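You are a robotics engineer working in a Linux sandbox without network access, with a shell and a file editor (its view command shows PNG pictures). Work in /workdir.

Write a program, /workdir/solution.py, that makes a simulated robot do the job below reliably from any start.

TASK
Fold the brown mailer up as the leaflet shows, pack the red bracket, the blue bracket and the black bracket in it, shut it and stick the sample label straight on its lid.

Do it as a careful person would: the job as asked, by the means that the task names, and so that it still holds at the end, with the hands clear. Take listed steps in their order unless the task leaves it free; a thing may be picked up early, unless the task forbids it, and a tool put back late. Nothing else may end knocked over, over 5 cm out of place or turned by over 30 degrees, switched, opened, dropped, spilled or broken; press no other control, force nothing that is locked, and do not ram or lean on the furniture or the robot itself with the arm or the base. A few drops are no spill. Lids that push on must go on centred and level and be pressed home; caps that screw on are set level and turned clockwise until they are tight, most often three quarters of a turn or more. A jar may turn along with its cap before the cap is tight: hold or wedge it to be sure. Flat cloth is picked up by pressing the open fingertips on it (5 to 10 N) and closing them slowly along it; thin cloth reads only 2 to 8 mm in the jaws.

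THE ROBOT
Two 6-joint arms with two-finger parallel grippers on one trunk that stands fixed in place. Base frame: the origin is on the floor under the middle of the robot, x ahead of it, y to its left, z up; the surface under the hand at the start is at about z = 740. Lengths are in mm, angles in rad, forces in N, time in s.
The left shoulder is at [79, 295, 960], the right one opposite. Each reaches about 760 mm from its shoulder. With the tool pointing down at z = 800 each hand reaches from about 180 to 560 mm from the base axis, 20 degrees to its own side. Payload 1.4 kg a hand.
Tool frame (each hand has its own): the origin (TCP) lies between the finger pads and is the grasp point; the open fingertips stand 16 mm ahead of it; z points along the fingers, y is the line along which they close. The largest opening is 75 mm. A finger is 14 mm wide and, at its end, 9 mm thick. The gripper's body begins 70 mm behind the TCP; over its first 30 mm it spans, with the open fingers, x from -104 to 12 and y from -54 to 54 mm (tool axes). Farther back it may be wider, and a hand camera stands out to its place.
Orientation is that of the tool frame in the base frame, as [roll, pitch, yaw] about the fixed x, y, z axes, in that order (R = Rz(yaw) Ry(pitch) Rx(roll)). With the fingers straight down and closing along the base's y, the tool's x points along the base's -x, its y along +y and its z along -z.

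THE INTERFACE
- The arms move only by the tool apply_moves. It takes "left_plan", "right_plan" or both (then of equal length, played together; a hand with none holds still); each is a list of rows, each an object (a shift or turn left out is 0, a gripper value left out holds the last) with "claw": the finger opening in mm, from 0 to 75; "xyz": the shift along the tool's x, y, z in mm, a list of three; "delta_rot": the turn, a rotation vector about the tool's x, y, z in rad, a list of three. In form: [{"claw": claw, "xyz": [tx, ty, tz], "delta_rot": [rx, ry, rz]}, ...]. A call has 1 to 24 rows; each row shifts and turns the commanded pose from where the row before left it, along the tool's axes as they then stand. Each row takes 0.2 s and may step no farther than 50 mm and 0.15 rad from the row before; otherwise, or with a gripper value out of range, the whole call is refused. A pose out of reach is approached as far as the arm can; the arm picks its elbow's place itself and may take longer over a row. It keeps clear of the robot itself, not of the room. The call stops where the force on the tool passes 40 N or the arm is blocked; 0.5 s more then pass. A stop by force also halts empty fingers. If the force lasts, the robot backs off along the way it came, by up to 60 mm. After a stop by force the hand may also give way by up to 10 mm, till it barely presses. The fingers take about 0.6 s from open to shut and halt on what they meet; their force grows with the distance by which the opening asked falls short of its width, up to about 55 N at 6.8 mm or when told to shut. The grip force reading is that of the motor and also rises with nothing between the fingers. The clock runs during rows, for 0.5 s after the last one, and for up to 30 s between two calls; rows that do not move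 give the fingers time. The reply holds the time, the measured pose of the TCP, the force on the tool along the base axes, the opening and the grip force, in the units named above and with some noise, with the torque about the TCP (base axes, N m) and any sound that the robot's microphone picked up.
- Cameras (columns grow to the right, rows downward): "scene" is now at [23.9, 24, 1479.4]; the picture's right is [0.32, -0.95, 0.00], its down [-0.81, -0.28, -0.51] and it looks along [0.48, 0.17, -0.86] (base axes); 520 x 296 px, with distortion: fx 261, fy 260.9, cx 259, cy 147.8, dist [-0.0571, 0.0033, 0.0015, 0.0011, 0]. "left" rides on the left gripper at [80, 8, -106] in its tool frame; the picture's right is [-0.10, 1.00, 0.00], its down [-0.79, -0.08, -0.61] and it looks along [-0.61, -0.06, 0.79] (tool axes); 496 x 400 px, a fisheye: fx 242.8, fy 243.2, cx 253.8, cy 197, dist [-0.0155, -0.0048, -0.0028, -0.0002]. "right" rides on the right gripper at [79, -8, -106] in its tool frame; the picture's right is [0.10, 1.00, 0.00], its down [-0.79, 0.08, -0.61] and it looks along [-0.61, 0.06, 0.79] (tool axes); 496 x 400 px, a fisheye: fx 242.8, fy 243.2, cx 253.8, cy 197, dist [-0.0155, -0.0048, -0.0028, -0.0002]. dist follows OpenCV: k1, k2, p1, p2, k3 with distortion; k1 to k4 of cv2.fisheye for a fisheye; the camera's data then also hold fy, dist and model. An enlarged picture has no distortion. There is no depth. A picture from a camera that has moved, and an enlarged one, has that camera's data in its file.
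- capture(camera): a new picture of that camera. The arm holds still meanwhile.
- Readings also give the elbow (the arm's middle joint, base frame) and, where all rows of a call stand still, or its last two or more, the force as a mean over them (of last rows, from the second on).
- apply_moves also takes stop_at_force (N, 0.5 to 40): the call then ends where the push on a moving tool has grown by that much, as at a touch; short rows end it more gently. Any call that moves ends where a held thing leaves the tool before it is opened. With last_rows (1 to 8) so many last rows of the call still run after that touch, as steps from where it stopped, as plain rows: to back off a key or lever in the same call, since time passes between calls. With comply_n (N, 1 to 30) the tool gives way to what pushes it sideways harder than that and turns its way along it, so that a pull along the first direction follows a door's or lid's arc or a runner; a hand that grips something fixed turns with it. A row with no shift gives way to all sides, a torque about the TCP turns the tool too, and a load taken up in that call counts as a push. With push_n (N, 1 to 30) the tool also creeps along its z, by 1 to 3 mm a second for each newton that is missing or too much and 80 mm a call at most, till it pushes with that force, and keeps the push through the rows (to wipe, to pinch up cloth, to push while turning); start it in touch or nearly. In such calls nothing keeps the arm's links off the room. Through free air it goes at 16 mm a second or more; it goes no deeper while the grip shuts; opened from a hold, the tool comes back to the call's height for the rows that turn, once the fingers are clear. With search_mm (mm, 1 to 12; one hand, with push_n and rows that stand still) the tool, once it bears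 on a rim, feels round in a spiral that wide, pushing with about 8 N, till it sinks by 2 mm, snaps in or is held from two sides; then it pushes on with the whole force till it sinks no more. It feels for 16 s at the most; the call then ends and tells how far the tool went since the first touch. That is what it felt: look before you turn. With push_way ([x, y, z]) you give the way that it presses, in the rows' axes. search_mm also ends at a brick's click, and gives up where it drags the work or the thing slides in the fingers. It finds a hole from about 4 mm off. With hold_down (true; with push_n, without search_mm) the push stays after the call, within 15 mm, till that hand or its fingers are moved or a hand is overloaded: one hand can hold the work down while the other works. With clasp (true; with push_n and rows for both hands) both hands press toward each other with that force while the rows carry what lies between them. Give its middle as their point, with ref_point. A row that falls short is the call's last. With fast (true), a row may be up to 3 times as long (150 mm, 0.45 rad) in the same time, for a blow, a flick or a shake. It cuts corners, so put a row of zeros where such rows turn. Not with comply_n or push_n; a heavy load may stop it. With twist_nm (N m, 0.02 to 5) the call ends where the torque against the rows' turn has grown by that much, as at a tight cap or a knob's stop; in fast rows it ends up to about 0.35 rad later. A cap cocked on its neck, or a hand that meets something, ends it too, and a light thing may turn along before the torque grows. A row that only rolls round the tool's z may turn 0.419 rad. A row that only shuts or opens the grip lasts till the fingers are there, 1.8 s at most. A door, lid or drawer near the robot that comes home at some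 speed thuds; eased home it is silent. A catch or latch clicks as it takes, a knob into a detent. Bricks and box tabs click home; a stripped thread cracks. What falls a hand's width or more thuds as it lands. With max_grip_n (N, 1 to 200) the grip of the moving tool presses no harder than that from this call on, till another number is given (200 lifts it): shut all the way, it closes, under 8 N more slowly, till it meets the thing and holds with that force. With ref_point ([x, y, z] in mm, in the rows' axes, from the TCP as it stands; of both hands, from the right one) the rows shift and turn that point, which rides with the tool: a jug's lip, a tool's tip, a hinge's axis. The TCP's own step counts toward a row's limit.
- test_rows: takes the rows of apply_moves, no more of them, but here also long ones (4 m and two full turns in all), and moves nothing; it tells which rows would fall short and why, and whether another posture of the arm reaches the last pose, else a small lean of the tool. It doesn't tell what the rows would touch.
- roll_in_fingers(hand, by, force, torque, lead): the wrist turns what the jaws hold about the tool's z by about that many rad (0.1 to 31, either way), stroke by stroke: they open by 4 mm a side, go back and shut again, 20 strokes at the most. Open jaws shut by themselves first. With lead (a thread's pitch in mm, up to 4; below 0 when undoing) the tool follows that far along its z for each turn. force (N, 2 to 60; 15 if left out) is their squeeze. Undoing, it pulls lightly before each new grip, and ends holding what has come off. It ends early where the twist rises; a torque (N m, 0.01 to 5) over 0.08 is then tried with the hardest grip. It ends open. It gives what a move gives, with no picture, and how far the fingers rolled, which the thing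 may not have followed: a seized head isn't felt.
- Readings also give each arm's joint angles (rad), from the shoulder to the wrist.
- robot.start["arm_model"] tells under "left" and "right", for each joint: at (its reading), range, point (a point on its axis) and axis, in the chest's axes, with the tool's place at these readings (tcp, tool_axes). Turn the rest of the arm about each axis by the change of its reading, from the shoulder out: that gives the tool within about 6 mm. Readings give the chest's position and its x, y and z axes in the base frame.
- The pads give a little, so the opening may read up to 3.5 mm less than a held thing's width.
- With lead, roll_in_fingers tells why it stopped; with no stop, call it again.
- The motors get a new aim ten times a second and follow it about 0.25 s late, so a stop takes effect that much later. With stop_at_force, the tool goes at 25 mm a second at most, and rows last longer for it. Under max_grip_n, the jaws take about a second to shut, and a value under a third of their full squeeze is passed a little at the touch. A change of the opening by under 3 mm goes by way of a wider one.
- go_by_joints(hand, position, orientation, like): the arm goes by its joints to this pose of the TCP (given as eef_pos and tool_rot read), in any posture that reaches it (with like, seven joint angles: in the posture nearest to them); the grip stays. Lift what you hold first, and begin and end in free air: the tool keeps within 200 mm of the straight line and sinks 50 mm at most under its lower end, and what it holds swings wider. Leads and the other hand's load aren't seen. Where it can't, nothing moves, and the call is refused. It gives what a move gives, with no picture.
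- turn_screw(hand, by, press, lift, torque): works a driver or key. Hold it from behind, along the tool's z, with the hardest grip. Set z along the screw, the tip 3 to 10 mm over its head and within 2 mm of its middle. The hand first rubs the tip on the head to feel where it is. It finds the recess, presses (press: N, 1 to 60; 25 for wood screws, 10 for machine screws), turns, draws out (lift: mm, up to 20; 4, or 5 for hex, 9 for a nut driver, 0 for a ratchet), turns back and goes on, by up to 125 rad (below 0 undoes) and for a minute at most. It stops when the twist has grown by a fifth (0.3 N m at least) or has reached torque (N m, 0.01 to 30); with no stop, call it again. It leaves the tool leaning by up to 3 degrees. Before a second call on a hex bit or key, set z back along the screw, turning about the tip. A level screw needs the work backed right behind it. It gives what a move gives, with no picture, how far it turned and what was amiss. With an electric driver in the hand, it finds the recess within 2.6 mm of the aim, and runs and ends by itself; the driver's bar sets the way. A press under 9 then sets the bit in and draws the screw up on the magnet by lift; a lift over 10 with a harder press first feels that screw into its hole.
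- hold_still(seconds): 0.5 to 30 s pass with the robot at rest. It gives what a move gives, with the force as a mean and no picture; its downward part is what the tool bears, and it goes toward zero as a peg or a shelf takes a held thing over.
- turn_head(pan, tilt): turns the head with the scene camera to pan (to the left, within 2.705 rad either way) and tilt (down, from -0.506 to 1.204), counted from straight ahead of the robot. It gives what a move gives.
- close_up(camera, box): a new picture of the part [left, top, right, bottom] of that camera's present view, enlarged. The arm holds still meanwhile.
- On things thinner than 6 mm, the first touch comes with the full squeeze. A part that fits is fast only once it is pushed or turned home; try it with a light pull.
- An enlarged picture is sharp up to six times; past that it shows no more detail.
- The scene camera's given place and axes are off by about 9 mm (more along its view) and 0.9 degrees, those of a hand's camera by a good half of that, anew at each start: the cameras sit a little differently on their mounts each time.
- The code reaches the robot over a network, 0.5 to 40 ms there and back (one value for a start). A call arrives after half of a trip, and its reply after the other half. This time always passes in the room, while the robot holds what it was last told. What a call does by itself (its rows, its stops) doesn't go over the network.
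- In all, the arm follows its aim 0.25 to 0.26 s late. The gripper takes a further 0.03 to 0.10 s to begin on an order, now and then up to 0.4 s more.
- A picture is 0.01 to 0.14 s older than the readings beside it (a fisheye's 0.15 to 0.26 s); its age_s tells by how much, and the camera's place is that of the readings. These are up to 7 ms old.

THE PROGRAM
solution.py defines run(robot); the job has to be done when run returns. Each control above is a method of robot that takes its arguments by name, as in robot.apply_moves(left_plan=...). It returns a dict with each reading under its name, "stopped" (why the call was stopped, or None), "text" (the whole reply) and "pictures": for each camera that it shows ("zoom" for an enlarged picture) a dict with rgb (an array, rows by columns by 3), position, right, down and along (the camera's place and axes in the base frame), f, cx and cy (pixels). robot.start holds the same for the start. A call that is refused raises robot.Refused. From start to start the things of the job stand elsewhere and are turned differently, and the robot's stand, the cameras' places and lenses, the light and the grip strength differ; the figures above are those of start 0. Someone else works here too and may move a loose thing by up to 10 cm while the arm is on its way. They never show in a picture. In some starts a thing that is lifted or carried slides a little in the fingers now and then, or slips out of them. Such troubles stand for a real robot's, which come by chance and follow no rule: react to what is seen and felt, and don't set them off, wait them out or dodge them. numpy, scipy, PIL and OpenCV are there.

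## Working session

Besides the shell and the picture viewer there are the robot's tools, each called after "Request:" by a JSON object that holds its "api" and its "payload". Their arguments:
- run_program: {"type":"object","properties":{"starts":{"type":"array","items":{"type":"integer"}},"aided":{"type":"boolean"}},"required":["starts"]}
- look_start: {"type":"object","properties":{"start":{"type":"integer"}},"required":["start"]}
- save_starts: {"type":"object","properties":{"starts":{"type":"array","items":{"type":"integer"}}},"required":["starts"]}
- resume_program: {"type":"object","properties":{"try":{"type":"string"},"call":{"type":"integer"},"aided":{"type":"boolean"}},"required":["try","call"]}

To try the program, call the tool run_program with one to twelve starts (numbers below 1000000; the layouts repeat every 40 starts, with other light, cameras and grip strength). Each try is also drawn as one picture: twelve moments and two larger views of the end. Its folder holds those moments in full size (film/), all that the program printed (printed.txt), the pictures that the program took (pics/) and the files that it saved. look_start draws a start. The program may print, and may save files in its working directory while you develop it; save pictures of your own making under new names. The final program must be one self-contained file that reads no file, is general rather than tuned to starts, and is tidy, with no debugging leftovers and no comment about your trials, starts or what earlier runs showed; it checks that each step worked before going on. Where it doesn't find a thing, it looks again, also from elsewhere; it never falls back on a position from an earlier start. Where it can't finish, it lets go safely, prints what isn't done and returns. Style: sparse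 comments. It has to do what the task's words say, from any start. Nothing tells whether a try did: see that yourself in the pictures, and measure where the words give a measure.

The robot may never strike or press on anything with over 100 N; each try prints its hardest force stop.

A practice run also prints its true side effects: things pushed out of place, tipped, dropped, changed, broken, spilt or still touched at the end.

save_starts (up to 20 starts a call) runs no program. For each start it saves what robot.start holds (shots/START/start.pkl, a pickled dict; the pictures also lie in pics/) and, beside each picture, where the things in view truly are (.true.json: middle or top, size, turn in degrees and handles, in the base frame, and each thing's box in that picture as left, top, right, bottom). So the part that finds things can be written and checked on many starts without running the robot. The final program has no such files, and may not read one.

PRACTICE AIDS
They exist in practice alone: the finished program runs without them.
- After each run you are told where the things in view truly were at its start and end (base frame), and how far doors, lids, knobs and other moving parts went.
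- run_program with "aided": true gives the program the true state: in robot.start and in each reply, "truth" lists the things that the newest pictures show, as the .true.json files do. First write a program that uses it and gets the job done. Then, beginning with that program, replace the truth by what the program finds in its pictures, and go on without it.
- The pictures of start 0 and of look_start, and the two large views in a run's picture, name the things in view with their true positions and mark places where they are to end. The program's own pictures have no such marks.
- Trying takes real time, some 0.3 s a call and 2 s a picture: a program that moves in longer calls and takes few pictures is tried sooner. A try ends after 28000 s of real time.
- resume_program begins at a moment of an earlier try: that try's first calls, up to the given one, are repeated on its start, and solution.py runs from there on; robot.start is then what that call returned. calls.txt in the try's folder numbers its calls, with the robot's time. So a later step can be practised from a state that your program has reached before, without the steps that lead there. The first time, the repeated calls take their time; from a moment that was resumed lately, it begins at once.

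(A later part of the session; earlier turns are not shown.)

```bash
cd /workdir && cat old/lib.py
```

```text
def tips(claw):
    return np.array([(x,s*(claw/2+y),16) for x in(-6,8) for y in(0,9) for s in(-1,1)],float)
def foot(R,claw,point,push=None):
    """pose whose lowest tip corner is at point's height, and whose leading tip face (along push) is at point"""
    t=tips(claw)@R.T
    p=np.array(point,float)-t.mean(0)*(1,1,0)-Z*t[:,2].min()
    if push is not None:
        c=t-t.mean(0); p=p-push*(c@push).max()
    return frame(R,p)
class Dev:
    def __init__(s,robot):
        s.g,s.e=load_state(robot); s.box=Box(s.e['box'],s.e.get('angles'))
    def st(s,tag,cams=('scene',),h='left'):
        g=s.g; s.box=truth_box(g,s.box,cams); A=g[h]
        print(' %-7s#%d'%(tag,g.ncalls),at(inv(s.box.pose)@A.pose,TIP).round(),'w%.0f g%.0f'%(A.width,g.last[h+'_grip_force']),brief(s.box))
    def save(s,name,**k): save_state(s.g,name,box=s.box.pose,angles=s.box.angles,**k)
    def pin(s,h,xy,tilt=20,press=18,claw=75,cam=180,toward=0,z=CARD):
        g=s.g; p=at(s.box.pose,(*xy,z)); b=np.degrees(np.arctan2(*(p-g[h].points[0])[1::-1]))
        R=attitude(b+cam,b+toward,tilt); P=foot(R,claw,p)
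        g.move(rest=1,**{h:[(shifted(P,Z*120),claw),shifted(P,Z*12)]}); g.settle(h); g.move(step=4,rest=1,**{h:[P,(P,claw,-press*Z)]})
        print('pin',g[h].force,(g[h].pose[:3,3]-P[:3,3]).round(1),np.degrees(gap(g[h].pose,P)[1]).round(1)); return P
def press(g,h,P,box,claw=50,force=18):
    travel(g,h,shifted(P,Z*15),claw,box.cloud()); g.move(step=4,rest=1,**{h:[P,(P,claw,-force*Z)]})
def felt(A):
    "force the tips exert, from the joints' yield"
    J=np.array([A.torques(A.q,e) for e in np.eye(3)]).T; tau=(A.ik(A.command)+A.bias-A.q)/SOFT
    w=1/(DRAG/SOFT); return np.linalg.lstsq(J*w[:,None],tau*w,rcond=None)[0]
def pitched(p,lift=0): return frame(p=(0,0,lift))@hinge(vec(0,-WALL_Y,0),X,rad(p))
def back_off(p,d): return p@frame(p=(0,0,-d))
def unpin(g,h):
    A=g[h]; g.move(**{h:[(A.aim,A.claw,0*Z),shifted(A.aim,Z*30)]})
def home(g,h,cloud):
    travel(g,h,frame(attitude(180+g[h].side*20,g[h].side*20,20),(270,g[h].side*380,960)),g[h].claw,cloud)
def zoom(g,box,top=200):
    g.look('scene',zoom_box(g,at(box.pose,np.array([[x,y,z] for x in(-215,215) for y in(-120,130) for z in (0,top)]))))

def tell(box,poses):
    for p in poses:
        p=inv(box.pose)@p; u=p[:3,2]
        print('   tip',at(p,TIP).round(),'tilt %.0f lean %.0f cam %.0f'%(np.degrees(np.arccos(-u[2])),np.degrees(np.arctan2(-u[1],-u[0])),np.degrees(np.arctan2(p[1,0],p[0,0]))))
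LEVEL=np.concatenate([attitudes((a,a+180),[a],(8,18,26,34,42)) for a in range(0,360,15)])
def plan_pin(g,h,box,side,claw=36,states=None):
    s=SIDES[side]; spots=[(-s*x,y,CARD) for x in (30,45,58,70) for y in (-20,-5,10)]
    P=np.concatenate([box.pose@standing(LEVEL,claw,vec(*p)) for p in spots])
    tip=at(inv(box.pose),(P@vec([1,claw/2+5,16,1],[1,-claw/2-5,16,1]).T).transpose(0,2,1)[...,:3])
    P=P[(np.abs(tip[...,0]).max(1)<84)&(np.abs(tip[...,1]).max(1)<46)]
    cloud=np.concatenate([b.raised() for b in states or [box]])
    free=np.minimum(leeway(g,h,P,claw,cloud),leeway(g,h,backed(P,40),claw,cloud)); P,free=P[free>-5],free[free>-5]
    if not len(P): return None,-9
    away=(-s*at(inv(box.pose),balls(g[h],P))[...,0]-RADII).min(1)
    k=np.argmax(np.minimum(free,14)*3+np.minimum(away,45)*0.5); return P[k],free[k]
def plan_ear(g,h,box,name,mate,last=150):
    opts,frees,pushes=[],[],[]; rest=box.raised([name]); a0=box.angles[name]
    for a in [a0,a0]+[a for a in (30,60,90,115,135) if a>a0+10]+[last]:
        b=box.bent({name:a}); F=b.frame(name); push=unit(F[:3,2]*(1,1,0)); lever=np.interp(a,(0,60),(43,39))
        p=at(F,(lever,0,-MID)); p[2]=box.pose[2,3]+np.interp(a,(100,135),(12,6))
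        P=standing(ATTITUDES,0,p-push*(8 if not opts else 0),push); own=b.cloud([name]); high=own[:,2]>p[2]+30
        cloud=np.r_[rest,own[high]+push*4]
        free=leeway(g,h,P,0,cloud,own,mate)
        if not opts or a==last: free=np.minimum(free,leeway(g,h,backed(P,50),0,cloud,own,mate))
        opts.append(P); frees.append(free); pushes.append(push)
    poses,room=weave(g[h],opts,frees,(1+ATTITUDES[:,2,2])*4)
    return poses,pushes,room
def jaws(box,s,x1,z1,claw,lean,y=-15,front=25):
    "pose with the leading finger's inner tip edge (its lowest end) at x1,z1"
    R=rot(Y*s*rad(lean))@rot(X*rad(front))@attitude(-90); d=np.sign(R[0,1])*-s
    return box.pose@tip_at(R,vec(s*x1,y,z1),vec(8,d*claw/2,16))
def jaws2(box,s,x,z,claw,lean,y=-15,front=25):
    "pose with the trailing finger's inner tip edge (its lowest end) at x,z"
    R=rot(X*rad(front))@rot(Y*s*rad(lean))@attitude(-90); d=np.sign(R[0,1])*s
    return box.pose@tip_at(R,vec(s*x,y,z),vec(8,d*claw/2,16))
def jaws3(box,s,x,z,claw,lean,y=-15,front=25):
    "pose with the leading finger's outer tip edge (its lowest end) at x,z"
    R=rot(X*rad(front))@rot(Y*s*rad(lean))@attitude(-90); d=np.sign(R[0,1])*-s
    return box.pose@tip_at(R,vec(s*x,y,z),vec(8,d*(claw/2+9),16))
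def sidest(d,tag,side,p=None):
    g=d.g; d.box=b=truth_box(g,d.box,(side,)); a=b.angles; A=g[side]
    print(' %-8s#%d o%.0f t%.0f i%.0f ears %.0f %.0f walls %.0f %.0f w%.0f g%.0f'%(tag,g.ncalls,a[side+' outer'],a[side+' top'],a[side+' inner'],a[side+' front ear'],a[side+' back ear'],a['front'],a['back'],A.width,g.last[side+'_grip_force']),'' if p is None else ((A.pose[:3,3]-p[:3,3])@b.pose[:3,:3]).round())
def follow(d,side,way,fn,look=(),y=-10):
    g=d.g; s=SIDES[side]; box=d.box; inward=-s*box.pose[:3,0]
    for k,w in enumerate(way):
        p=fn(box,s,*w[:4],y,w[4])
        for n in range(3):
            why=g.move(step=5,turn=0.07,rest=1,**{side:(p,w[2],inward*w[5]-Z*w[6])})
            if not why: break
            if 'left the tool' not in why: raise Failed('stop')
        if k in look: sidest(d,'%d,%d'%w[:2],side,p)
def held(box,side,o,phi,slant=20,y=-5):
    s=SIDES[side]; b=box.bent({side+' outer':o,side+' top':phi-o-3,side+' inner':3})
    opts=[gripping(b,side+' inner',(30,y*s),-slant*s,f) for f in (0,1)]
    return min(opts,key=lambda p:p[:3,0]@box.pose[:3,1])
def touching(r,claw,point,push):
    tips=vec(*[(x,s*(claw/2+y),16) for x in (-6,8) for y in (0,9) for s in (-1,1)])@r.swapaxes(-1,-2)
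    middle=tips.mean(-2)
    return stack(r,point-middle-push*((tips-middle[...,None,:])@push).max(-1)[...,None])
def chain(name):
    out=[name]
    for n,p in PANELS.items():
        if p.parent in out: out.append(n)
    return out
def plan_wall(g,h,box,name,mate,x,last=147):
    opts,frees,pushes=[],[],[]; a0=box.angles[name]; rest=box.raised(chain(name))
    for a in [a0,a0]+[a for a in (70,90,110,125,137) if a>a0+10]+[last]:
        b=box.bent({name:a}); F=b.frame(name); push=F[:3,2]; along=np.sign(F[:3,1]@box.pose[:3,0])
        p=at(F,(43,x*along,-MID))
        P=touching(ATTITUDES,0,p-push*(12 if not opts else 0),push); own=b.cloud(chain(name)); near=np.linalg.norm(own-p,axis=1)<35
        free=leeway(g,h,P,0,np.r_[rest,own[~near]+push*4],own[near],mate)
        if not opts: free=np.minimum(free,leeway(g,h,backed(P,50),0,rest,own,mate))
        opts.append(P); frees.append(free); pushes.append(push)
    poses,room=weave(g[h],opts,frees,(1+ATTITUDES[:,2,2])*4)
    return poses,pushes,room
def plan_pin2(g,h,box,states,spots,claw):
    s=SIDES[h]
    P=np.concatenate([box.pose@standing(LEVEL,claw,vec(s*x,y,CARD)) for x,y in spots])
    tip=at(inv(box.pose),(P@vec([1,claw/2+5,16,1],[1,-claw/2-5,16,1]).T).transpose(0,2,1)[...,:3])
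    P=P[(np.abs(tip[...,0]).max(1)<205)&(np.abs(tip[...,1]).max(1)<46)]
    cloud=np.concatenate([b.raised() for b in states])[::2]
    free=np.minimum(leeway(g,h,P,claw,cloud),leeway(g,h,backed(P,40),claw,cloud)); P,free=P[free>-5],free[free>-5]
    if not len(P): return None,-9
    away=(s*at(inv(box.pose),balls(g[h],P))[...,0]-RADII).min(1); x=s*at(inv(box.pose),P[:,:3,3])[:,0]
    k=np.argmax(np.minimum(free,12)*3+np.minimum(away,120)*0.5-x*0.3); return P[k],free[k]
def do_wall(d,h,name,x):
    g=d.g; poses,pushes,r=plan_wall(g,h,d.box,name,posture(g[other(h)]),x); print(name,r); tell(d.box,poses[1::2])
    travel(g,h,backed(poses[0],50),0,d.box.raised()); g.move(step=8,rest=1,**{h:poses[0]}); g.settle(h)
    for k,(p,u) in enumerate(zip(poses[1:],pushes[1:])):
        g.move(step=6,turn=0.07,rest=1,**{h:(p,0,u*min(0.5*k,2))})
    d.st('swept',(h,),h)
    g.move(rest=1,**{h:(p,0,unit(u-Z)*17)}); g.call('hold_still',seconds=8); d.st('held',(h,'scene'),h)
    g.move(step=8,**{h:[(p,0,0*Z)]+poses[-2:1:-1]+[poses[0],backed(poses[0],60)]}); d.st('free',(h,'scene'),h)
def do_ear(d,side,name,last=132):
    g=d.g; poses,pushes,r=plan_ear(g,side,d.box,name,posture(g[other(side)]),last); print(name,r)
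    travel(g,side,backed(poses[0],50),0,d.box.raised()); g.move(step=8,rest=1,**{side:poses[0]}); g.settle(side)
    g.move(step=6,turn=0.07,rest=1,**{side:[(p,0,u*min(0.5+0.3*k,1.2)) for k,(p,u) in enumerate(zip(poses[1:],pushes[1:]))]})
    g.call('hold_still',seconds=6); d.st('held',(side,),side)
    g.move(step=8,**{side:[(poses[-2],0,0*Z),poses[-3],poses[-4],backed(poses[-4],60)]}); d.st('free',(side,'scene'),side)
def do_side(d,side):
    g=d.g; s=SIDES[side]; A=g[side]; box=d.box; inward=-s*box.pose[:3,0]
    way=[(223,0,0,0,15,0,3),(213,0,0,0,15,4,3),(211,16,0,0,15,4.5,0),(205,31,0,0,15,4.5,0),(194,44,0,0,15,4,0),(178,52,0,0,15,3,0),(160,54,0,0,15,1.5,0),(142,48,0,0,15,1.5,0)]
    travel(g,side,shifted(jaws3(box,s,*way[0][:4],-10,15),Z*20),0,box.raised())
    follow(d,side,way,jaws3,(7,))
    g.call('hold_still',seconds=5)
    g.move(step=10,**{side:[(jaws3(box,s,175,52,0,0,-10,15),0,0*Z),jaws3(box,s,210,50,0,0,-10,15),jaws3(box,s,215,90,0,10,-10,15)]})
    G=held(box,side,3,62)
    g.move(step=15,**{side:[(backed(G,50),45),G]},rest=1); g.grip(rest=1,**{side:0})
    g.move(step=5,turn=0.07,rest=1,**{side:[(held(box,side,o,phi,30),0,3*(Z*np.cos(rad(o))+inward*np.sin(rad(o)))) for o,phi in ((20,64),(40,68),(60,74),(72,80))]}); sidest(d,'lift',side)
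    g.call('hold_still',seconds=6)
    G=held(box,side,40,66,30)
    g.move(step=8,**{side:(G,0,0*Z)}); g.grip(**{side:40}); g.move(**{side:backed(A.aim,45)}); sidest(d,'free',side); d.save('raised')
def do_roll(d,side):
    g=d.g; s=SIDES[side]; A=g[side]; box=d.box
    way=[(215,36,50,42,20,0,0),(185,28,50,42,18,0,0),(150,28,50,42,15,0.5,0),(130,33,50,42,15,0.5,0),(112,40,50,42,15,0.5,0),(96,44,50,42,18,0.5,0),(96,44,50,30,22,0.5,0),(96,44,52,18,28,0.5,1),(96,44,54,6,30,0.5,2),(96,32,50,3,30,0.5,3),(96,20,40,3,30,0.5,2),(96,12,28,3,30,0.5,1),(96,10,18,0,30,0,1)]
    g.move(step=15,**{side:[(shifted(jaws2(box,s,*way[0][:4],0,20),Z*50),50)]})
    follow(d,side,way,jaws2,range(5,20),0)
    d.save('hooked')
    for k in range(12):
        g.heard=''
        follow(d,side,[(99,30,28,-3,30,0,0),(99,30,12,-6,30,0,0),(97,14,12,-6,30,0,8)],jaws2,(2,),0)
        if 'click' in g.heard: break
    follow(d,side,[(100,20,50,0,30,0,0)],jaws2,(0,),0); d.save('side')
WIDE=attitudes(range(0,360,24),range(0,360,15),(15,30,45,60,75,90))
def plan_poke(g,h,box,name,point,crease,angles,mate):
    opts,frees=[],[]
    for k,a in enumerate(angles):
        b=box.bent({crease:a}); F=b.frame(name); p=at(F,(*point,-MID)); push=F[:3,2]
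        P=touching(WIDE,0,p,push); own=b.cloud(chain(crease)); near=np.linalg.norm(own-p,axis=1)<35; rest=b.raised(chain(crease))
        free=leeway(g,h,P,0,np.r_[rest,own[~near]+push*4],own[near],mate)
        if not k: free=np.minimum(free,leeway(g,h,backed(P,45),0,box.raised(),None,mate))
        opts.append(P); frees.append(free)
    poses,r=weave(g[h],opts,frees); return poses,push,r
def poke(d,h,name,point,crease,tgt,force):
    g=d.g; b=d.box; poses,push,r=plan_poke(g,h,b,name,point,crease,(b.angles[crease]-10,tgt),posture(g[other(h)])); print(name,r); tell(b,poses)
    travel(g,h,backed(poses[0],45),0,b.raised()); g.move(step=8,rest=1,**{h:poses[0]}); g.settle(h); g.move(step=4,rest=2,**{h:(poses[1],0,push*force)}); sidest(d,'pushed',other(h))
    g.move(step=8,**{h:[(poses[0],0,0*Z),backed(poses[0],45)]}); sidest(d,'let go',other(h))
def lid_attitudes(box,side,slants=(0,15,30,45,60),swings=(-10,0,10,20)):
    "fingers pointing inward along the lid's plane, closing across it"
    s=SIDES[side]; L=box.frame('lid')[:3,:3]; up,n=L[:,0],L[:,2]; out=s*box.pose[:3,0]; R=[]; info=[]
    for a in slants:
        for b in swings:
            z0=-out*np.cos(rad(a))-up*np.sin(rad(a)); z=z0*np.cos(rad(b))-n*np.sin(rad(b)); y=n*np.cos(rad(b))+z0*np.sin(rad(b))
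            for f in (1,-1): R.append(np.c_[np.cross(y*f,z),y*f,z]); info.append((a,b,f))
    return np.array(R),info
def fold_way(box,name,R,where):
    C=box.crease(name); y=at(inv(C),where)[1]; f=np.sign(R[:,:,1]@C[:3,2]); k=PANELS[name].length/48
    lead=R@TIP+R[:,:,1]*f[:,None]*(20*k+4.5)
    return [(stack(R,at(C,(a*k,y,n*k))-lead),C[:3,:3]@vec(fa,0,fn)) for a,n,fa,fn in ((40,-4,0,0),(33,18,0,0.5),(18,34,-1,1),(0,38,-2,0.3),(-20,38,-3,-0.5),(-42,38,-2.5,-0.5))],40*k
def plan_fold(g,side,box,name,u,x,mate):
    R,info=lid_attitudes(box,side,slants=(0,8,15,22,30,38,45,60),swings=(-8,0,8)); s=SIDES[side]; L=box.frame('lid')
    way,claw=fold_way(box,name,R,at(L,(u,-s*x,0))); rest=box.cloud([n for n in PANELS if n not in (name,'lid')]); free=99; lid=box.cloud(['lid']+([side+' wing'] if name=='tuck' else []))
    for P,push in way: free=np.minimum(free,leeway(g,side,P,claw,rest if name!='tuck' else box.cloud([n for n in PANELS if n not in (name,'lid',side+' wing')]),None,mate))
    free=np.minimum(free,rooms(P,claw,lid)[1])
    free=np.minimum(free,leeway(g,side,backed(way[0][0],45),claw,box.cloud(),None,mate))
    return way,claw,free,info
def plan_hold(g,side,box,u,mate):
    R,info=lid_attitudes(box,side,swings=(0,)); s=SIDES[side]
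    P=stack(R,at(box.frame('lid'),(u,-s*(WING_X-12),0))-R@TIP); rest=box.cloud([n for n in PANELS if n not in (side+' wing','lid')])
    return P,np.minimum(leeway(g,side,P,40,rest,None,mate),leeway(g,side,backed(P,70),40,box.cloud(),None,mate)),info
def do_hold(d,side):
    g=d.g; P,free,info=plan_hold(g,side,d.box,38,posture(g[other(side)])); k=np.argmax(free); print('hold',info[k],free[k])
    travel(g,side,backed(P[k],70),40,d.box.cloud()); g.move(step=8,rest=1,**{side:P[k]}); g.settle(side); g.move(rest=1,**{side:P[k]}); g.grip(rest=1,**{side:0}); d.st('hold',(side,'scene'),side)
def do_fold(d,side,name,u,x,shut=0,scale=1):
    g=d.g; h=other(side); way,claw,free,info=plan_fold(g,side,d.box,name,u,x,posture(g[h])); k=np.argmax(np.minimum(free,12)-np.abs(np.array(info)[:,1])*0.2); print(name,info[k],free[k])
    travel(g,side,backed(way[0][0][k],45),claw,d.box.cloud()); g.move(step=8,rest=1,**{side:way[0][0][k]}); g.settle(side); H=g[h].aim
    for n,(P,push) in enumerate(way[1:]):
        g.move(step=5,rest=1,**{side:(P[k],claw,push*scale),h:(H,0,-push*scale)})
        if n>1: d.st('w%d'%n,(side,),side)
    C=d.box.crease(name); P=shifted(P[k],-C[:3,2]*(claw/2-max(shut,10)/2-2))
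    g.move(step=3,rest=2,**{side:(P,shut,0*Z),h:(H,0,0*Z)}); g.call('hold_still',seconds=6); d.st('pinch',(side,'scene'),side); zoom(g,d.box)
def let_go(d,side):
    g=d.g; A=g[side]; g.move(step=5,**{side:(shifted(A.aim,d.box.frame('lid')[:3,2]*22),62)}); g.move(step=10,**{side:backed(g[side].aim,70)}); d.st('free',(side,'scene'),side)
def plan_break(g,side,box,name,points,slants,mate,last=65):
    opts=[(p,a,f) for p in points for a in slants for f in (0,1)]; rest=box.cloud([n for n in PANELS if n!=name]); way=[]; free=99
    for w in (box.angles[name],20,42,last):
        b=box.bent({name:w}); P=np.array([gripping(b,name,*o) for o in opts]); way.append(P)
        free=np.minimum(free,leeway(g,side,P,30 if len(way) in (1,3) else 3,rest,None,mate))
    for P in (way[0],way[2]): free=np.minimum(free,leeway(g,side,backed(P,50),30,rest,None,mate))
    return way,free,opts
def do_break(d,side,name):
    g=d.g; s=SIDES[side]
    if name=='tuck': way,free,opts=plan_break(g,side,d.box,name,[(30,-s*52)],[-s*a for a in (20,35,50,65,80)],posture(g[other(side)]))
    else: way,free,opts=plan_break(g,side,d.box,name,[(24,y*s) for y in (-10,0,8)],[s*a for a in (0,15,30,45,60)],posture(g[other(side)]))
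    k=np.argmax(free); print(name,opts[k],free[k])
    travel(g,side,backed(way[0][k],50),30,d.box.cloud()); g.move(step=8,rest=1,**{side:way[0][k]}); g.settle(side); g.move(rest=1,**{side:way[0][k]}); g.grip(rest=1,**{side:0})
    g.move(step=5,turn=0.08,rest=3,**{side:[P[k] for P in way[1:]]}); d.st('bent',(side,'scene'),side)
    g.move(step=5,turn=0.08,**{side:way[2][k]}); g.grip(**{side:30}); g.move(step=10,**{side:backed(way[2][k],50)}); d.st('free',(side,'scene'),side)
def do_shut(d,h,x=0):
    g=d.g; box=d.box; opts=[];frees=[];pushes=[]; a0=box.angles['lid']
    for a in [a0-12]+[a for a in (45,60,75,86) if a>a0+5]+[96]:
        b=box.bent({'lid':a}); F=b.frame('lid'); p=at(F,(88,x,-MID)); P=touching(ATTITUDES,0,p,F[:3,2]); own=b.cloud(chain('lid')); near=np.linalg.norm(own-p,axis=1)<35
        opts.append(P); pushes.append(F[:3,2]); frees.append(leeway(g,h,P,0,np.r_[b.raised(chain('lid')),own[~near]+F[:3,2]*4],own[near],posture(g[other(h)])))
    poses,r=weave(g[h],opts,frees,(1+ATTITUDES[:,2,2])*4); print('shut',r); tell(box,poses[::2])
    travel(g,h,shifted(poses[0],-pushes[0]*15+Z*30),0,box.cloud()); g.move(step=8,rest=1,**{h:poses[0]}); g.settle(h)
    for p,u in zip(poses[1:],pushes[1:]):
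        g.move(step=5,turn=0.07,rest=1,**{h:(p,0,u*1)}); d.st('lid',(h,'scene'),h)
    for f in (4,9):
        g.move(rest=3,**{h:(p,0,-Z*f)}); d.st('press%d'%f,(h,'scene'),h)
    g.call('hold_still',seconds=5)
    g.move(step=5,**{h:[(p,0,0*Z),shifted(p,Z*60)]}); d.st('up',(h,'scene'),h); zoom(g,d.box,100)
def do_wallhold(d,h,states=None):
    g=d.g; s=SIDES[h]; b=d.box; opts=[((34,y*s),a*s,f) for y in (25,45,60) for a in (0,15,30,45) for f in (0,1)]
    P=np.array([gripping(b,'front',*o) for o in opts]); rest=np.concatenate([x.cloud([n for n in PANELS if n!='front']) for x in states or [b]]); mate=posture(g[other(h)])
    free=np.minimum(leeway(g,h,P,24,rest,None,mate),leeway(g,h,backed(P,50),24,rest,None,mate))
    away=(s*at(inv(b.pose),balls(g[h],P))[...,0]-RADII).min(1); k=np.nanargmax(np.minimum(free,12)*3+np.minimum(away,40)*0.5); print('wallhold',opts[k],free[k],away[k]); tell(b,P[k:k+1])
    travel(g,h,backed(P[k],50),24,b.cloud()); g.move(step=8,rest=1,**{h:P[k]}); g.settle(h); g.move(rest=1,**{h:P[k]}); g.grip(rest=1,**{h:0}); d.st('wallhold',(h,'scene'),h)
def do_tip(d,h,x):
    g=d.g; box=d.box; opts=[];frees=[];pushes=[]; a0=box.angles['lid']; m=other(h); H=g[m].aim
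    for a in [a0-9,a0,20,42]:
        b=box.bent({'lid':a}); F=b.frame('lid'); p=at(F,(88,x,-MID)); P=touching(WIDE,0,p,F[:3,2]); own=b.cloud(chain('lid')); near=np.linalg.norm(own-p,axis=1)<35
        opts.append(P); pushes.append(F[:3,2]); frees.append(leeway(g,h,P,0,np.r_[b.raised(chain('lid')),own[~near]+F[:3,2]*4],own[near],posture(g[m])))
        if a<a0: frees[0]=np.minimum(frees[0],leeway(g,h,backed(P,40),0,box.cloud()))
    poses,r=weave(g[h],opts,frees,(1+WIDE[:,2,2])*2); print('tip',r); tell(box,poses[::3])
    travel(g,h,backed(poses[0],40),0,box.cloud()); g.move(step=8,rest=1,**{h:poses[0]}); g.settle(h)
    for p,u,f in zip(poses[1:],pushes[1:],(1,4,3)):
        g.move(step=5,turn=0.07,rest=1,**{h:(p,0,u*f)}); d.st('lid',(h,'scene'),h)
    g.call('hold_still',seconds=3)
    g.move(step=8,**{h:[(poses[2],0,0*Z),poses[1]]}); d.st('free',(h,'scene'),h)
def thing(g,name): return [t for t in g.truth if t['name']==name][0]
def do_pack(d,n,x,y,yaw,slot):
    g=d.g; A=g['right']; box=d.box; K=flat(x,y,rad(yaw))
    opts=[(f,t,k) for f in (90,270) for t in (-30,-15,0,12,22,32) for k in (0,180)]
    H=np.array([tip_at(attitude(f,f+180,t),Z*13) for f,t,k in opts]); P=K@H; Q=np.array([box.pose@flat(slot,0,rad(k),CARD+1) for f,t,k in opts])@H
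    cloud=box.raised(); free=np.min([leeway(g,'right',T,c,cloud) for T,c in ((P,40),(backed(P,50),40),(Q,24),(frame(p=Z*70)@Q,8))],0); k=np.argmax(free); print(n,opts[k],free[k]); P,Q=P[k],Q[k]
    travel(g,'right',backed(P,50),40,box.cloud()); g.move(step=10,rest=1,right=P); g.grip(rest=1,right=0); g.move(step=15,right=shifted(P,Z*90))
    travel(g,'right',shifted(Q,Z*75),0,box.cloud()); g.move(step=10,rest=1,right=Q); g.grip(rest=1,right=24); g.move(step=15,right=backed(Q,80)); d.st(n,('right',),'right'); print(thing(g,n+' bracket'))
def do_push(d,h,x,states=None):
    g=d.g; box=d.box; opts=[];frees=[];pushes=[]; m=other(h)
    way=[(box.angles['lid'],box.angles['tuck']-14,0),(box.angles['lid'],box.angles['tuck'],0),(40,66,1),(50,82,2),(57,94,3),(66,96,3.3),(73,96,3.3),(79,96,3.3)]
    for a,t,f in way:
        b=box.bent({'lid':a,'tuck':t}); F=b.frame('tuck'); p=at(F,(36,x,-MID)); P=prodding(ATTITUDES,0,p,unit(box.pose[:3,1]-Z*0.5)); own=b.cloud(chain('lid')); near=np.linalg.norm(own-p,axis=1)<35
        opts.append(P); pushes.append(F[:3,2]*f); frees.append(leeway(g,h,P,0,np.r_[b.raised(chain('lid')),own[~near]+F[:3,2]*4],own[near],posture(g[m])))
    poses,r=weave(g[h],opts,frees,(1+ATTITUDES[:,2,2])*4); print('push',r); tell(box,poses)
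    travel(g,h,poses[0],0,box.cloud())
    for p,u in zip(poses[1:],pushes[1:]):
        g.move(step=5,turn=0.07,rest=1,**{h:(p,0,u)}); d.st('push',('scene',),h)
    zoom(g,d.box,120)

def do_tuck(d,side,last=95):
    g=d.g; s=SIDES[side]; box=d.box; mate=posture(g[other(side)])
    opts=[((a,-s*x),-s*sl,f) for a,x in ((30,52),(24,62),(34,30)) for sl in (0,20,35,50,65,80,90) for f in (0,1)]; rest=box.cloud([n for n in PANELS if n!='tuck']); way=[]; free=99
    for w in (0,30,55,75,last):
        P=np.array([gripping(box.bent({'tuck':w}),'tuck',*o) for o in opts]); way.append(P); free=np.minimum(free,leeway(g,side,P,30 if w in (0,55) else 3,rest,None,mate))
    for P in (way[0],way[2]): free=np.minimum(free,leeway(g,side,backed(P,50),30,rest,None,mate))
    k=np.argmax(free); print('tuck',opts[k],free[k])
    travel(g,side,backed(way[0][k],50),30,d.box.cloud()); g.move(step=8,rest=1,**{side:way[0][k]}); g.settle(side); g.move(rest=1,**{side:way[0][k]}); g.grip(rest=1,**{side:0})
    g.move(step=5,turn=0.08,rest=3,**{side:[P[k] for P in way[1:]]}); g.call('hold_still',seconds=4); d.st('bent',(side,'scene'),side)
    g.move(step=5,turn=0.08,**{side:[way[3][k],way[2][k]]}); g.grip(**{side:30}); g.move(step=10,**{side:backed(way[2][k],50)}); d.st('free',(side,'scene'),side)
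def do_backstop(d,h):
    g=d.g; box=d.box; s=SIDES[h]
    R=attitudes(range(0,360,15),range(0,360,15),(25,35,45,52)); P=np.concatenate([box.pose@standing(R,0,vec(s*x,WALL_Y+7,0),-Y) for x in (10,30)])
    cloud=np.concatenate([box.bent({'lid':a}).cloud(['lid','tuck']) for a in (box.angles['lid'],60)]); rest=box.cloud([n for n in PANELS if n not in ('lid','tuck','back','base')])
    free=np.minimum(leeway(g,h,P,0,np.r_[cloud,rest],box.cloud(['back'])),leeway(g,h,frame(p=box.pose[:3,1]*20+Z*20)@P,0,box.cloud()))
    away=(s*at(inv(box.pose),balls(g[h],P))[...,0]-RADII).min(1); k=np.nanargmax(np.minimum(free,10)*3+np.minimum(away,60)*0.4); print('stop',free[k],away[k]); tell(box,P[k:k+1]); P=P[k]
    travel(g,h,shifted(P,box.pose[:3,1]*20+Z*20),0,box.cloud()); g.move(step=6,rest=1,**{h:shifted(P,Z*4)}); g.settle(h); g.move(step=4,rest=1,**{h:[P,(P,0,-Z*12)]}); d.st('stop',('scene',),h)

def prodding(r,claw,point,push):
    tips=vec(*[(x,s*(claw/2+y),16) for x in (-6,8) for y in (0,9) for s in (-1,1)])@r.swapaxes(-1,-2)
    lead=tips@push; w=np.exp((lead-lead.max(-1,keepdims=True))/1.0); c=(tips*w[...,None]).sum(-2)/w.sum(-1)[...,None]
    return stack(r,point-c)
def do_push2(d,h,x,claw=42):
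    g=d.g; box=d.box; m=other(h); a0,t0=box.angles['lid'],box.angles['tuck']
    info=[(t,l,w,c) for t in (42,48) for l in (-24,-12,0,12,24) for w in (-12,0,12) for c in (0,180)]
    R=np.array([box.pose[:3,:3]@rot(Z*rad(w))@rot(Y*rad(l))@rot(X*rad(t))@attitude(c) for t,l,w,c in info]); sign=np.sign(R[:,:,1]@box.pose[:3,1])
    ref=R@TIP-R[:,:,1]*sign[:,None]*claw/2; way=[]; free=99
    for a,t,f in [(a0,t0-16,0),(a0,t0,0),(40,66,1),(50,82,2),(57,94,3),(66,96,3.3),(73,96,3.3)]:
        b=box.bent({'lid':a,'tuck':t}); F=b.frame('tuck'); way.append((stack(R,at(F,(36,x,-MID))-ref),F[:3,2]*f))
        free=np.minimum(free,leeway(g,h,way[-1][0],claw,b.raised(chain('lid')+['front']),None,posture(g[m])))
    k=np.argmax(np.minimum(free,12)-np.abs(np.array(info)[:,1:3]).sum(1)*0.1); print('push',info[k],free[k])
    travel(g,h,way[0][0][k],claw,box.cloud())
    for P,u in way[1:]:
        g.move(step=5,turn=0.07,rest=1,**{h:(P[k],claw,u)}); d.st('push',('scene',),h)
    for c in (32,22,12):
        Q=tip_at(R[k],at(box.pose,(-x,-57,64)),TIP-Y*sign[k]*c/2); g.move(step=3,rest=2,**{h:(Q,c,-Z*4)}); d.st('c%d'%c,('scene',),h)
    zoom(g,d.box,120)
    g.move(step=5,**{h:[(Q,12,0*Z),shifted(Q,Z*30)]}); d.st('up',('scene',),h)
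    Q=tip_at(R[k],at(box.pose,(-x,-30,62))); g.move(step=5,rest=2,**{h:[(shifted(Q,Z*30),0),Q,(Q,0,-Z*8)]}); d.st('press',('scene',),h); g.call('hold_still',seconds=5)
    g.move(step=5,**{h:[(Q,0,0*Z),shifted(Q,Z*60)]})
```

```bash
cd /workdir && for n in 20 21 22 27 39 54 55 57 58 59 60; do echo "#### e$n"; cat exp/e$n.py; done
```

```text
#### e20
def run(robot):
    g,e=load_state(robot); box=Box(e['box']); A=g['left']
    name='front'; L=57.7
    def st(tag,look=False):
        nonlocal box
        T=inv(H)@A.pose
        print('  %-7s'%tag,'A',at(T,(1,sgn*(A.width/2+9),16))[::2],'B',at(T,(1,-sgn*A.width/2,16))[::2],A.width,g.last['left_grip_force'],(H[:3,:3].T@A.force)[::2],end=' ')
        if look:
            box=truth_box(g,box,['left']); print(brief(box), 'hinge %.1f'%at(inv(H),box.crease(name)[:3,3])[0],end='')
        print()
    def go(way,**o): return g.play({'left':[(A.order(p),c) for p,c in way]},**o)
    for stage in range(2):
        H=box.crease(name)@frame(p=(0,-30,0)); out=np.degrees(yaw_of(H))
        R0=attitude(out-90); sgn=-np.sign((H[:3,:3].T@R0[:,1])[0])
        def P(psi,press,w,D): return tip_at(rot(H[:3,1]*-rad(psi))@R0,at(H,(-D,0,MID-press)),vec(1,sgn*(w/2+9),16))
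        phi0=box.angles[name]; press=52; D=22
        edge=lambda p,D: vec(D+L*np.cos(p)+1.5*np.sin(p),L*np.sin(p)-1.5*np.cos(p)-1.5)
        top=max(p for p in range(0,56,2) if A.reaches(P(p,0,70,D)) and A.reaches(P(p,press,70,D)))
        print('stage',stage,'phi0',phi0,'top',top)
        lean=-2 if phi0<5 else 0
        e0=edge(rad(phi0),D); w0=e0[0]-9; s=max(e0[1],0); wo=min(75,w0+8)
        g.move(left=[(P(lean,-60,wo,D),wo),P(lean,-10,wo,D)]); g.move(step=5,left=P(lean,press,wo,D),rest=1); st('down')
        claw=w0-5; g.grip(left=claw,rest=1); st('shut',True)
        last=lean
        for psi1 in range(6,top+1,4):
            if g.last['left_grip_force']<10 : claw=min(claw,A.width-4); g.grip(left=claw); st('step')
            way=[(P(psi,press+psi/3,A.width+4,D),claw) for psi in np.linspace(last,psi1,3)[1:]]; last=psi1
            go(way+way[-1:]); st('roll %d'%psi1,True)
            if box.angles[name]<psi1-3: break
        g.call('hold_still',seconds=6); st('held',True)
        psi=psi1
        go([(P(psi,p,A.width+4,D),claw) for p in (40,20)])
        g.grip(left=75,rest=1); g.move(left=[P(psi,-15,75,D),P(psi/2,-50,75,D)]); st('free',True)
        save_state(g,'a%d'%stage,box=box.pose,angles=box.angles)
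#### e21
def run(robot):
    g,e=load_state(robot); box=Box(e['box'],e.get('angles')); A=g['left']
    name='front'; L=57.7
    def st(tag,look=False):
        nonlocal box
        T=inv(H)@A.pose
        print('  %-7s'%tag,'A',at(T,(1,sgn*(A.width/2+9),16))[::2],'B',at(T,(1,-sgn*A.width/2,16))[::2],A.width,g.last['left_grip_force'],(H[:3,:3].T@A.force)[::2],end=' ')
        if look:
            box=truth_box(g,box,['left']); print(brief(box), 'hinge %.1f'%at(inv(H),box.crease(name)[:3,3])[0],end='')
        print()
    def go(way,**o): return g.play({'left':[(A.order(p),c) for p,c in way]},**o)
    for stage in range(4):
        H=box.crease(name)@frame(p=(0,-30,0)); out=np.degrees(yaw_of(H))
        R0=attitude(out-90); sgn=-np.sign((H[:3,:3].T@R0[:,1])[0])
        def P(psi,press,w,D): return tip_at(rot(H[:3,1]*-rad(psi))@R0,at(H,(-D,0,MID-press)),vec(1,sgn*(w/2+9),16))
        phi0=box.angles[name]; press=40; D=22
        edge=lambda p,D: vec(D+L*np.cos(p)+1.5*np.sin(p),L*np.sin(p)-1.5*np.cos(p)-1.5)
        top=max(p for p in range(0,56,2) if A.reaches(P(p,0,70,D)) and A.reaches(P(p,press,70,D)))
        print('stage',stage,'phi0',phi0,'top',top)
        lean=-1 if phi0<5 else 3
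        e0=edge(rad(phi0),D); w0=e0[0]-9; s=max(e0[1],0); wo=min(75,w0+8)
        g.move(left=[(P(lean,-60,wo,D),wo),P(lean,-10,wo,D)]); g.move(step=5,left=P(lean,press,wo,D),rest=1); st('down')
        if phi0>22:
            for w in (w0-6,w0-14,w0-24):
                go([(P(lean,press*.8,w+2,D),w)]*2); st('clamp',True)
                if g.last['left_grip_force']>8: break
            else:
                for w in (28,18,10): go([(P(0,press*.5,w,D-3),w)]*2)
                go([(P(0,0,3,12),0)]*3); st('clamped',True)
                save_state(g,'clamped',box=box.pose,angles=box.angles); return
            w0=A.width+4
        claw=w0-5; g.grip(left=claw,rest=1); st('shut',True)
        last=lean
        for psi1 in range(6,top+1,4):
            if g.last['left_grip_force']<8 : claw=min(claw,A.width-4); g.grip(left=claw); st('step')
            way=[(P(psi,press+psi/3,A.width+4,D),claw) for psi in np.linspace(last,psi1,3)[1:]]; last=psi1
            go(way+way[-1:]); st('roll %d'%psi1,True)
            if box.angles[name]<psi1-3: break
        g.call('hold_still',seconds=6); st('held',True)
        psi=psi1
        go([(P(psi,p,A.width+4,D),claw) for p in (20,)])
        g.grip(left=75,rest=1); g.move(left=[P(psi,-15,75,D),P(psi/2,-50,75,D)]); st('free',True)
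        save_state(g,'a%d'%stage,box=box.pose,angles=box.angles)
#### e22
def run(robot):
    g,e=load_state(robot); box=Box(e['box'],e.get('angles')); A=g['left']
    name='front'; L=57.7
    def st(tag,cams=('left',)):
        nonlocal box
        box=truth_box(g,box,cams); print('  %-7s'%tag,A.width,g.last['left_grip_force'],A.force,gap(A.pose,A.aim)[0].round(1),brief(box))
    st('start')
    H=box.crease(name)@frame(p=(0,-25,0)); out=np.degrees(yaw_of(H))
    R0=attitude(out-90); sgn=-np.sign((H[:3,:3].T@R0[:,1])[0])
    RR=lambda t: rot(H[:3,1]*rad(t))@R0
    def P(t,x,z,w): return tip_at(RR(t),at(H,(x,0,z-MID)),vec(1,-sgn*w/2,16))
    t=35; w=26; phi=rad(box.angles[name]); ex,ez=L*np.cos(phi),L*np.sin(phi)
    z=9*np.sin(rad(t))+1; x=ex-(ez-z)*np.tan(rad(t))
    g.move(left=[(P(10,x+25,70,w),w),P(t,x+25,50,w),P(t,x+18,z+8,w)]); g.move(step=4,left=[P(t,x+12,z,w),P(t,x,z,w)],rest=1); st('under')
    def G(phi,depth,press=0):
        return shifted(tip_at(RR(90-phi),at(H,(L-depth)*vec(np.cos(rad(phi)),0,np.sin(rad(phi))))),-press*Z)
    g.move(step=4,left=(G(90-t,16),0),rest=2); st('shut')
    g.move(step=4,turn=0.08,left=[G(p,16,2) for p in (65,75,90)],rest=1); st('90')
    g.grip(left=12,rest=1); g.move(step=5,left=G(90,30)); g.grip(left=0,rest=1); st('regrip')
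    hold=inv(box.pose)@A.pose
    target=flat(420,120,rad(-24))
    g.move(step=12,turn=0.08,left=target@hold,rest=1); st('carried',('left','scene'))
    save_state(g,'carried',box=box.pose,angles=box.angles,hold=hold)
    print(hold)
#### e27
def run(robot):
    d=Dev(robot); g=d.g; L,R=g['left'],g['right']
    unpin(g,'right'); home(g,'right',d.box.cloud()); d.st('start')
    B=flat(460,200,rad(-125)); heel=lambda a: hinge(vec(-213.8,50.8,0),unit([0.4,0.92,0]),-rad(a)); H=B@heel(15)
    G=gripping(d.box,'front',(30,-25),0,1); hold=inv(d.box.pose)@G; print(slack(L,(H@hold)[None]))
    travel(g,'left',back_off(G,50),30,d.box.cloud()); g.move(step=8,left=G,rest=1); g.grip(left=0,rest=1); d.st('grip')
    g.move(step=10,turn=0.06,left=[blend(d.box.pose,B,0.3)@heel(1)@hold,B@heel(2)@hold,H@hold],rest=1); d.st('lifted',('left','scene')); zoom(g,d.box)
    b=Box(H,d.box.angles); print([ (t['name'],t['centre']) for t in g.truth if 'back' in t['name']], at(b.frame('right back ear'),(26,0,0)),at(b.frame('back'),(29,0,0)))
    E=gripping(b.bent({'right back ear':12}),'right back ear',(22,22),35); print('floor',at(E,hand_corners(60))[:,2].min())
    travel(g,'right',back_off(E,60),60,b.cloud()); g.look('right'); g.move(step=8,right=E,rest=1); g.look('right'); g.grip(right=0,rest=1); d.st('ear',('right','scene'),'right')
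    if R.width<1: return
    g.grip(left=30,rest=1); g.move(left=back_off(L.aim,60)); home(g,'left',b.cloud()); d.st('free',('right','scene'),'right'); zoom(g,d.box)
    d.save('earheld',B=B)
    for th,p in ((0,25),(30,25),(60,22),(90,15),(115,10),(130,9),(140,8)):
        b=Box(B@pitched(p),{'back':th}); g.move(step=8,turn=0.06,right=gripping(b,'right back ear',(22,22),35),rest=1); d.st('%d'%th,('scene',),'right'); print(R.force,R.q)
    zoom(g,d.box)
#### e39
def run(robot):
    d=Dev(robot); g=d.g; L,R=g['left'],g['right']; B=d.e['B']
    def E(th,p,ear=0,B=B): return gripping(Box(B@pitched(p),{'back':th,'right back ear':ear}),'right back ear',(22,22),35)
    g.move(step=8,turn=0.06,right=[E(*k) for k in ((0,25),(30,25),(60,22),(90,15),(115,10),(128,8))],rest=1); d.st('128',h='right')
    for th,p,ear,f in ((135,5,-10,3),(142,2,-22,8),(148,0,-32,13),(152,0,-36,17)):
        P=E(th,p,ear); print('floor',(at(P,hand_corners(3))[:,2].min()-TABLE).round(),leeway(g,'right',P[None],3,np.zeros((0,3))).round())
        g.move(step=8,turn=0.06,right=(P,0,-f*Z),rest=2); d.st('%d'%th,h='right'); print(R.force,np.degrees(gap(P,R.pose)[1]).round())
    g.call('hold_still',seconds=8); d.st('held',h='right'); zoom(g,d.box)
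    W=flat(430,170,rad(-105))
    g.move(step=8,turn=0.06,right=[(E(140,2,-25),0,0*Z),E(120,3,-20),E(100,3,-20),E(88,3,-20),E(88,3,-20,W),E(88,0,-20,W)],rest=1); d.st('back',h='right'); print('floor',at(R.aim,hand_corners(3))[:,2].min()-TABLE)
    g.grip(right=24,rest=1); g.move(right=back_off(R.aim,50)); home(g,'right',d.box.cloud()); d.st('free',h='right'); zoom(g,d.box); d.save('walls')
#### e54
def run(robot):
    d=Dev(robot); g=d.g; box=d.box
    g.grip(right=30); g.move(right=backed(g['right'].aim,70)); d.st('off',('right','scene'),'right')
    do_break(d,'right','right wing'); do_fold(d,'right','right wing',58,82); let_go(d,'left'); home(g,'left',d.box.cloud()); d.save('wings')
    A=g['right']; b=d.box; G=inv(b.frame('lid'))@A.aim; way=[b.bent({'lid':a}).frame('lid')@G for a in (15,30,45,60)]; print(slack(A,np.array(way)))
    way=[p for p in way if slack(A,p[None])[0]>0.03]
    g.move(step=5,turn=0.07,rest=2,right=[(p,0,-Z*3) for p in way]); d.st('bent',('right','scene'),'right'); g.call('hold_still',seconds=4)
    g.move(step=5,turn=0.07,right=(way[1],0,0*Z)); d.box=d.box.bent({'lid':30}); let_go(d,'right'); home(g,'right',d.box.cloud()); d.st('alone'); zoom(g,d.box); d.save('flaps')
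    do_push(d,'left',0); d.save('pushed')
#### e55
def run(robot):
    d=Dev(robot); g=d.g; box=d.box; A=g['right']
    G=inv(box.pose)@A.aim; T=flat(390,-45,rad(-90)); print(slack(A,(T@G)[None]))
    g.move(step=10,rest=2,right=T@G); d.st('moved')
    do_tuck(d,'left'); d.save('tuck')
    do_break(d,'left','left wing'); do_fold(d,'left','left wing',55,82); d.save('wing')
    g.grip(right=30); g.move(right=backed(g['right'].aim,70)); d.st('off',('right','scene'),'right')
    do_break(d,'right','right wing'); do_fold(d,'right','right wing',55,82); let_go(d,'left'); home(g,'left',d.box.cloud()); d.save('wings')
    A=g['right']; b=d.box; G=inv(b.frame('lid'))@A.aim; way=[b.bent({'lid':a}).frame('lid')@G for a in (15,30,45)]; print(slack(A,np.array(way)))
    way=[p for p in way if slack(A,p[None])[0]>0.03]
    g.move(step=5,turn=0.07,rest=2,right=[(p,0,-Z*3) for p in way]); d.st('bent',('right','scene'),'right'); g.call('hold_still',seconds=4)
    g.move(step=5,turn=0.07,right=(way[1],0,0*Z)); d.box=d.box.bent({'lid':30}); let_go(d,'right'); d.st('alone'); zoom(g,d.box); d.save('flaps')
    do_backstop(d,'right'); d.save('stop'); do_push(d,'left',0); d.save('pushed')
    A=g['left']; g.move(step=5,left=[(shifted(A.aim,Z*5),0,0*Z),shifted(A.aim,Z*60-d.box.pose[:3,1]*15)]); d.st('off',('left','scene')); zoom(g,d.box)
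#### e57
def lab(g,tag,L,top=60):
    g.look('right'); g.look('scene',zoom_box(g,at(L,np.array([[x,y,z] for x in(-80,80) for y in(-100,80) for z in (-30,top)]))))
    print(tag,g.ncalls,g['right'].width,[ (t['centre'],t['yaw'],t['tilt'],t['size']) for t in g.truth if 'sample' in t['name']])
def run(robot):
    d=Dev(robot); g=d.g; A=g['right']
    L=flat(616,-164,rad(-74),815)
    P=np.array([L@tip_at(attitude(90+c,90,65),vec(0,-26,0)) for c in (90,270)]); print(slack(A,P),slack(A,backed(P,50)))
    P=P[np.argmax(slack(A,P))]
    travel(g,'right',backed(P,50),30,d.box.cloud()); g.move(step=8,rest=1,right=P); g.settle('right'); g.move(rest=1,right=P); lab(g,'at',L)
    g.grip(rest=2,right=0); lab(g,'grip',L)
    g.move(step=4,rest=1,right=shifted(P,Z*15-L[:3,1]*10)); lab(g,'lift',L)
    g.move(step=6,rest=3,right=shifted(P,Z*45-L[:3,1]*60)); lab(g,'away',L); d.save('label')
#### e58
def lab(g,tag,L,top=60):
    g.look('right'); g.look('scene',zoom_box(g,at(L,np.array([[x,y,z] for x in(-70,70) for y in(-80,60) for z in (0,top)]))))
    print(tag,g.ncalls,g['right'].width,[ (t['centre'],t['yaw'],t['tilt'],t['size']) for t in g.truth if 'sample' in t['name']])
def run(robot):
    d=Dev(robot); g=d.g; A=g['right']
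    L=flat(470,-190,rad(-74),740)
    R=attitude(180,90,52); P=L@tip_at(R,vec(0,-26,8))
    g.move(step=15,rest=1,right=shifted(P,Z*70)); g.settle('right'); lab(g,'above',L)
    g.move(step=5,rest=2,right=shifted(P,Z*25)); lab(g,'25',L)
    g.move(step=5,rest=2,right=shifted(P,Z*3)); lab(g,'down',L); d.save('down')
    g.move(step=3,rest=2,right=(shifted(P,Z*3+R[:,1]@Z*L[:3,:3]@R[:,1]*5),12)); lab(g,'open',L)
    g.move(step=4,rest=2,right=backed(A.aim,15)); lab(g,'back',L)
    g.move(step=4,rest=2,right=backed(A.aim,30)); lab(g,'back2',L)
#### e59
FL=flat(616,-164,rad(-74),815)
def solid(F,xs,ys,zs,step=12):
    p=np.array([(x,y,z) for x in np.linspace(*xs,int(np.ptp(xs)/step)+2) for y in np.linspace(*ys,int(np.ptp(ys)/step)+2) for z in zs]); return at(F,p)
CL=np.r_[solid(FL,(-60,60),(-16,102),(0,)),solid(FL,(-30,30),(-40,-16),(0,12)),solid(FL,(-60,60),(-16,-15),(-20,-40,-60))]
_lee=leeway; _trav=travel; USE=[True]
def leeway(g,h,P,claw,cloud,touched=None,mate=None): return _lee(g,h,P,claw,np.r_[cloud,CL] if USE[0] else cloud,touched,mate)
def travel(g,h,P,claw,cloud): return _trav(g,h,P,claw,np.r_[cloud,CL])
def lab(g,tag,L,top=60):
    g.look('scene',zoom_box(g,at(L,np.array([[x,y,z] for x in(-70,70) for y in(-80,60) for z in (0,top)]))))
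    print(tag,g.ncalls,g['right'].width,[ (t['centre'],t['yaw'],t['tilt'],t['size']) for t in g.truth if 'sample' in t['name']])
def run(robot):
    d=Dev(robot); g=d.g; box=d.box; y=box.pose[:3,1]
    do_backstop(d,'right'); P=g['right'].aim
    g.move(step=4,rest=1,right=[(P,0,0*Z),shifted(P,Z*3),shifted(P,Z*3-y*12),shifted(P,-y*12),(shifted(P,-y*12),0,-12*Z)]); d.st('stop',('scene',),'right')
    do_push2(d,"left",25); d.st('off',('left','scene')); home(g,'left',d.box.cloud())
    unpin(g,'right'); g.move(right=shifted(g['right'].aim,Z*60)); home(g,'right',d.box.cloud()); d.st('home'); d.save('shut')
    A=g['right']; L=FL
    P=np.array([L@tip_at(attitude(90+c,90,65),vec(0,-26,0)) for c in (90,270)]); k=np.argmax(slack(A,P)); P=P[k]; G=inv(L)@P
    travel(g,'right',backed(P,50),30,d.box.cloud()); g.move(step=8,rest=1,right=P); g.settle('right'); g.move(rest=1,right=P)
    g.grip(rest=2,right=0); g.move(step=5,rest=1,right=[shifted(P,Z*15-L[:3,1]*10),shifted(P,Z*70-L[:3,1]*40)]); lab(g,'away',L); d.save('label')
    T=d.box.pose@flat(20,0,0,61); Q=np.array([T@tip_at(attitude(90+c,90,t),vec(0,-26,10)) for t in (45,55,65) for c in (90,270)]); print(slack(A,Q))
#### e60
FL=flat(616,-164,rad(-74),815)
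def solid(F,xs,ys,zs,step=12):
    p=np.array([(x,y,z) for x in np.linspace(*xs,int(np.ptp(xs)/step)+2) for y in np.linspace(*ys,int(np.ptp(ys)/step)+2) for z in zs]); return at(F,p)
CL=np.r_[solid(FL,(-60,60),(-16,102),(0,)),solid(FL,(-30,30),(-40,-16),(0,12)),solid(FL,(-60,60),(-16,-15),(-20,-40,-60))]
_lee=leeway; _trav=travel; USE=[True]
def leeway(g,h,P,claw,cloud,touched=None,mate=None): return _lee(g,h,P,claw,np.r_[cloud,CL] if USE[0] else cloud,touched,mate)
def travel(g,h,P,claw,cloud): return _trav(g,h,P,claw,np.r_[cloud,CL])
def lab(g,tag,L,top=60):
    g.look('scene',zoom_box(g,at(L,np.array([[x,y,z] for x in(-70,70) for y in(-80,60) for z in (0,top)]))))
    print(tag,g.ncalls,g['right'].width,[ (t['centre'],t['yaw'],t['tilt'],t['size']) for t in g.truth if 'sample' in t['name']])
def run(robot):
    d=Dev(robot); g=d.g; box=d.box; A=g['right']
    T=box.pose@flat(20,0,0,59); R=attitude(0,90,55); Q=T@tip_at(R,vec(0,-26,8))
    travel(g,'right',shifted(Q,Z*70),0,box.cloud()); lab(g,'above',T); g.move(step=5,rest=2,right=shifted(Q,Z*1)); lab(g,'down',T)
    P=T@standing(LEVEL,0,vec(0,24,0)); free=np.minimum(leeway(g,'left',P,0,box.cloud(['front']),None,posture(A)),leeway(g,'left',frame(p=Z*30)@P,0,box.cloud(['front']),None,posture(A)))
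    other_=at(A.pose,hand_corners(0)); free=np.minimum(free,rooms(P,0,other_)[0]); k=np.argmax(np.minimum(free,15)+P[:,2,2]*-5); P=P[k]; print(free[k]); tell(box,[P])
    travel(g,'left',shifted(P,Z*30),0,box.cloud()); g.move(step=5,rest=3,left=[P,(P,0,-Z*6)]); lab(g,'pinned',T); d.save('pinned')
    g.move(step=3,rest=2,right=(shifted(Q,Z*1+T[:3,:3]@R[:,1]*np.sign(R[2,1])*6),14)); lab(g,'open',T)
    g.move(step=4,rest=2,right=shifted(A.aim,-T[:3,1]*12)); lab(g,'back',T); g.look('right')
    g.move(step=4,rest=2,right=shifted(A.aim,-T[:3,1]*25)); lab(g,'back2',T); g.look('right')
    g.move(step=20,right=backed(A.aim,60)); home(g,'right',box.cloud())
    g.move(step=5,rest=1,left=[(P,0,0*Z),shifted(P,Z*40)]); lab(g,'free',T); g.look('left'); d.save('laid')
    for y in (0,-18,-36,-54):
        S=shifted(P,T[:3,1]*y); g.move(step=8,rest=2,left=[shifted(S,Z*18),S,(S,0,-Z*5)]); g.move(step=8,left=[(S,0,0*Z),shifted(S,Z*18)])
    g.move(left=shifted(S,Z*70)); g.look('left'); home(g,'left',box.cloud()); lab(g,'done',T); d.st('end')
```

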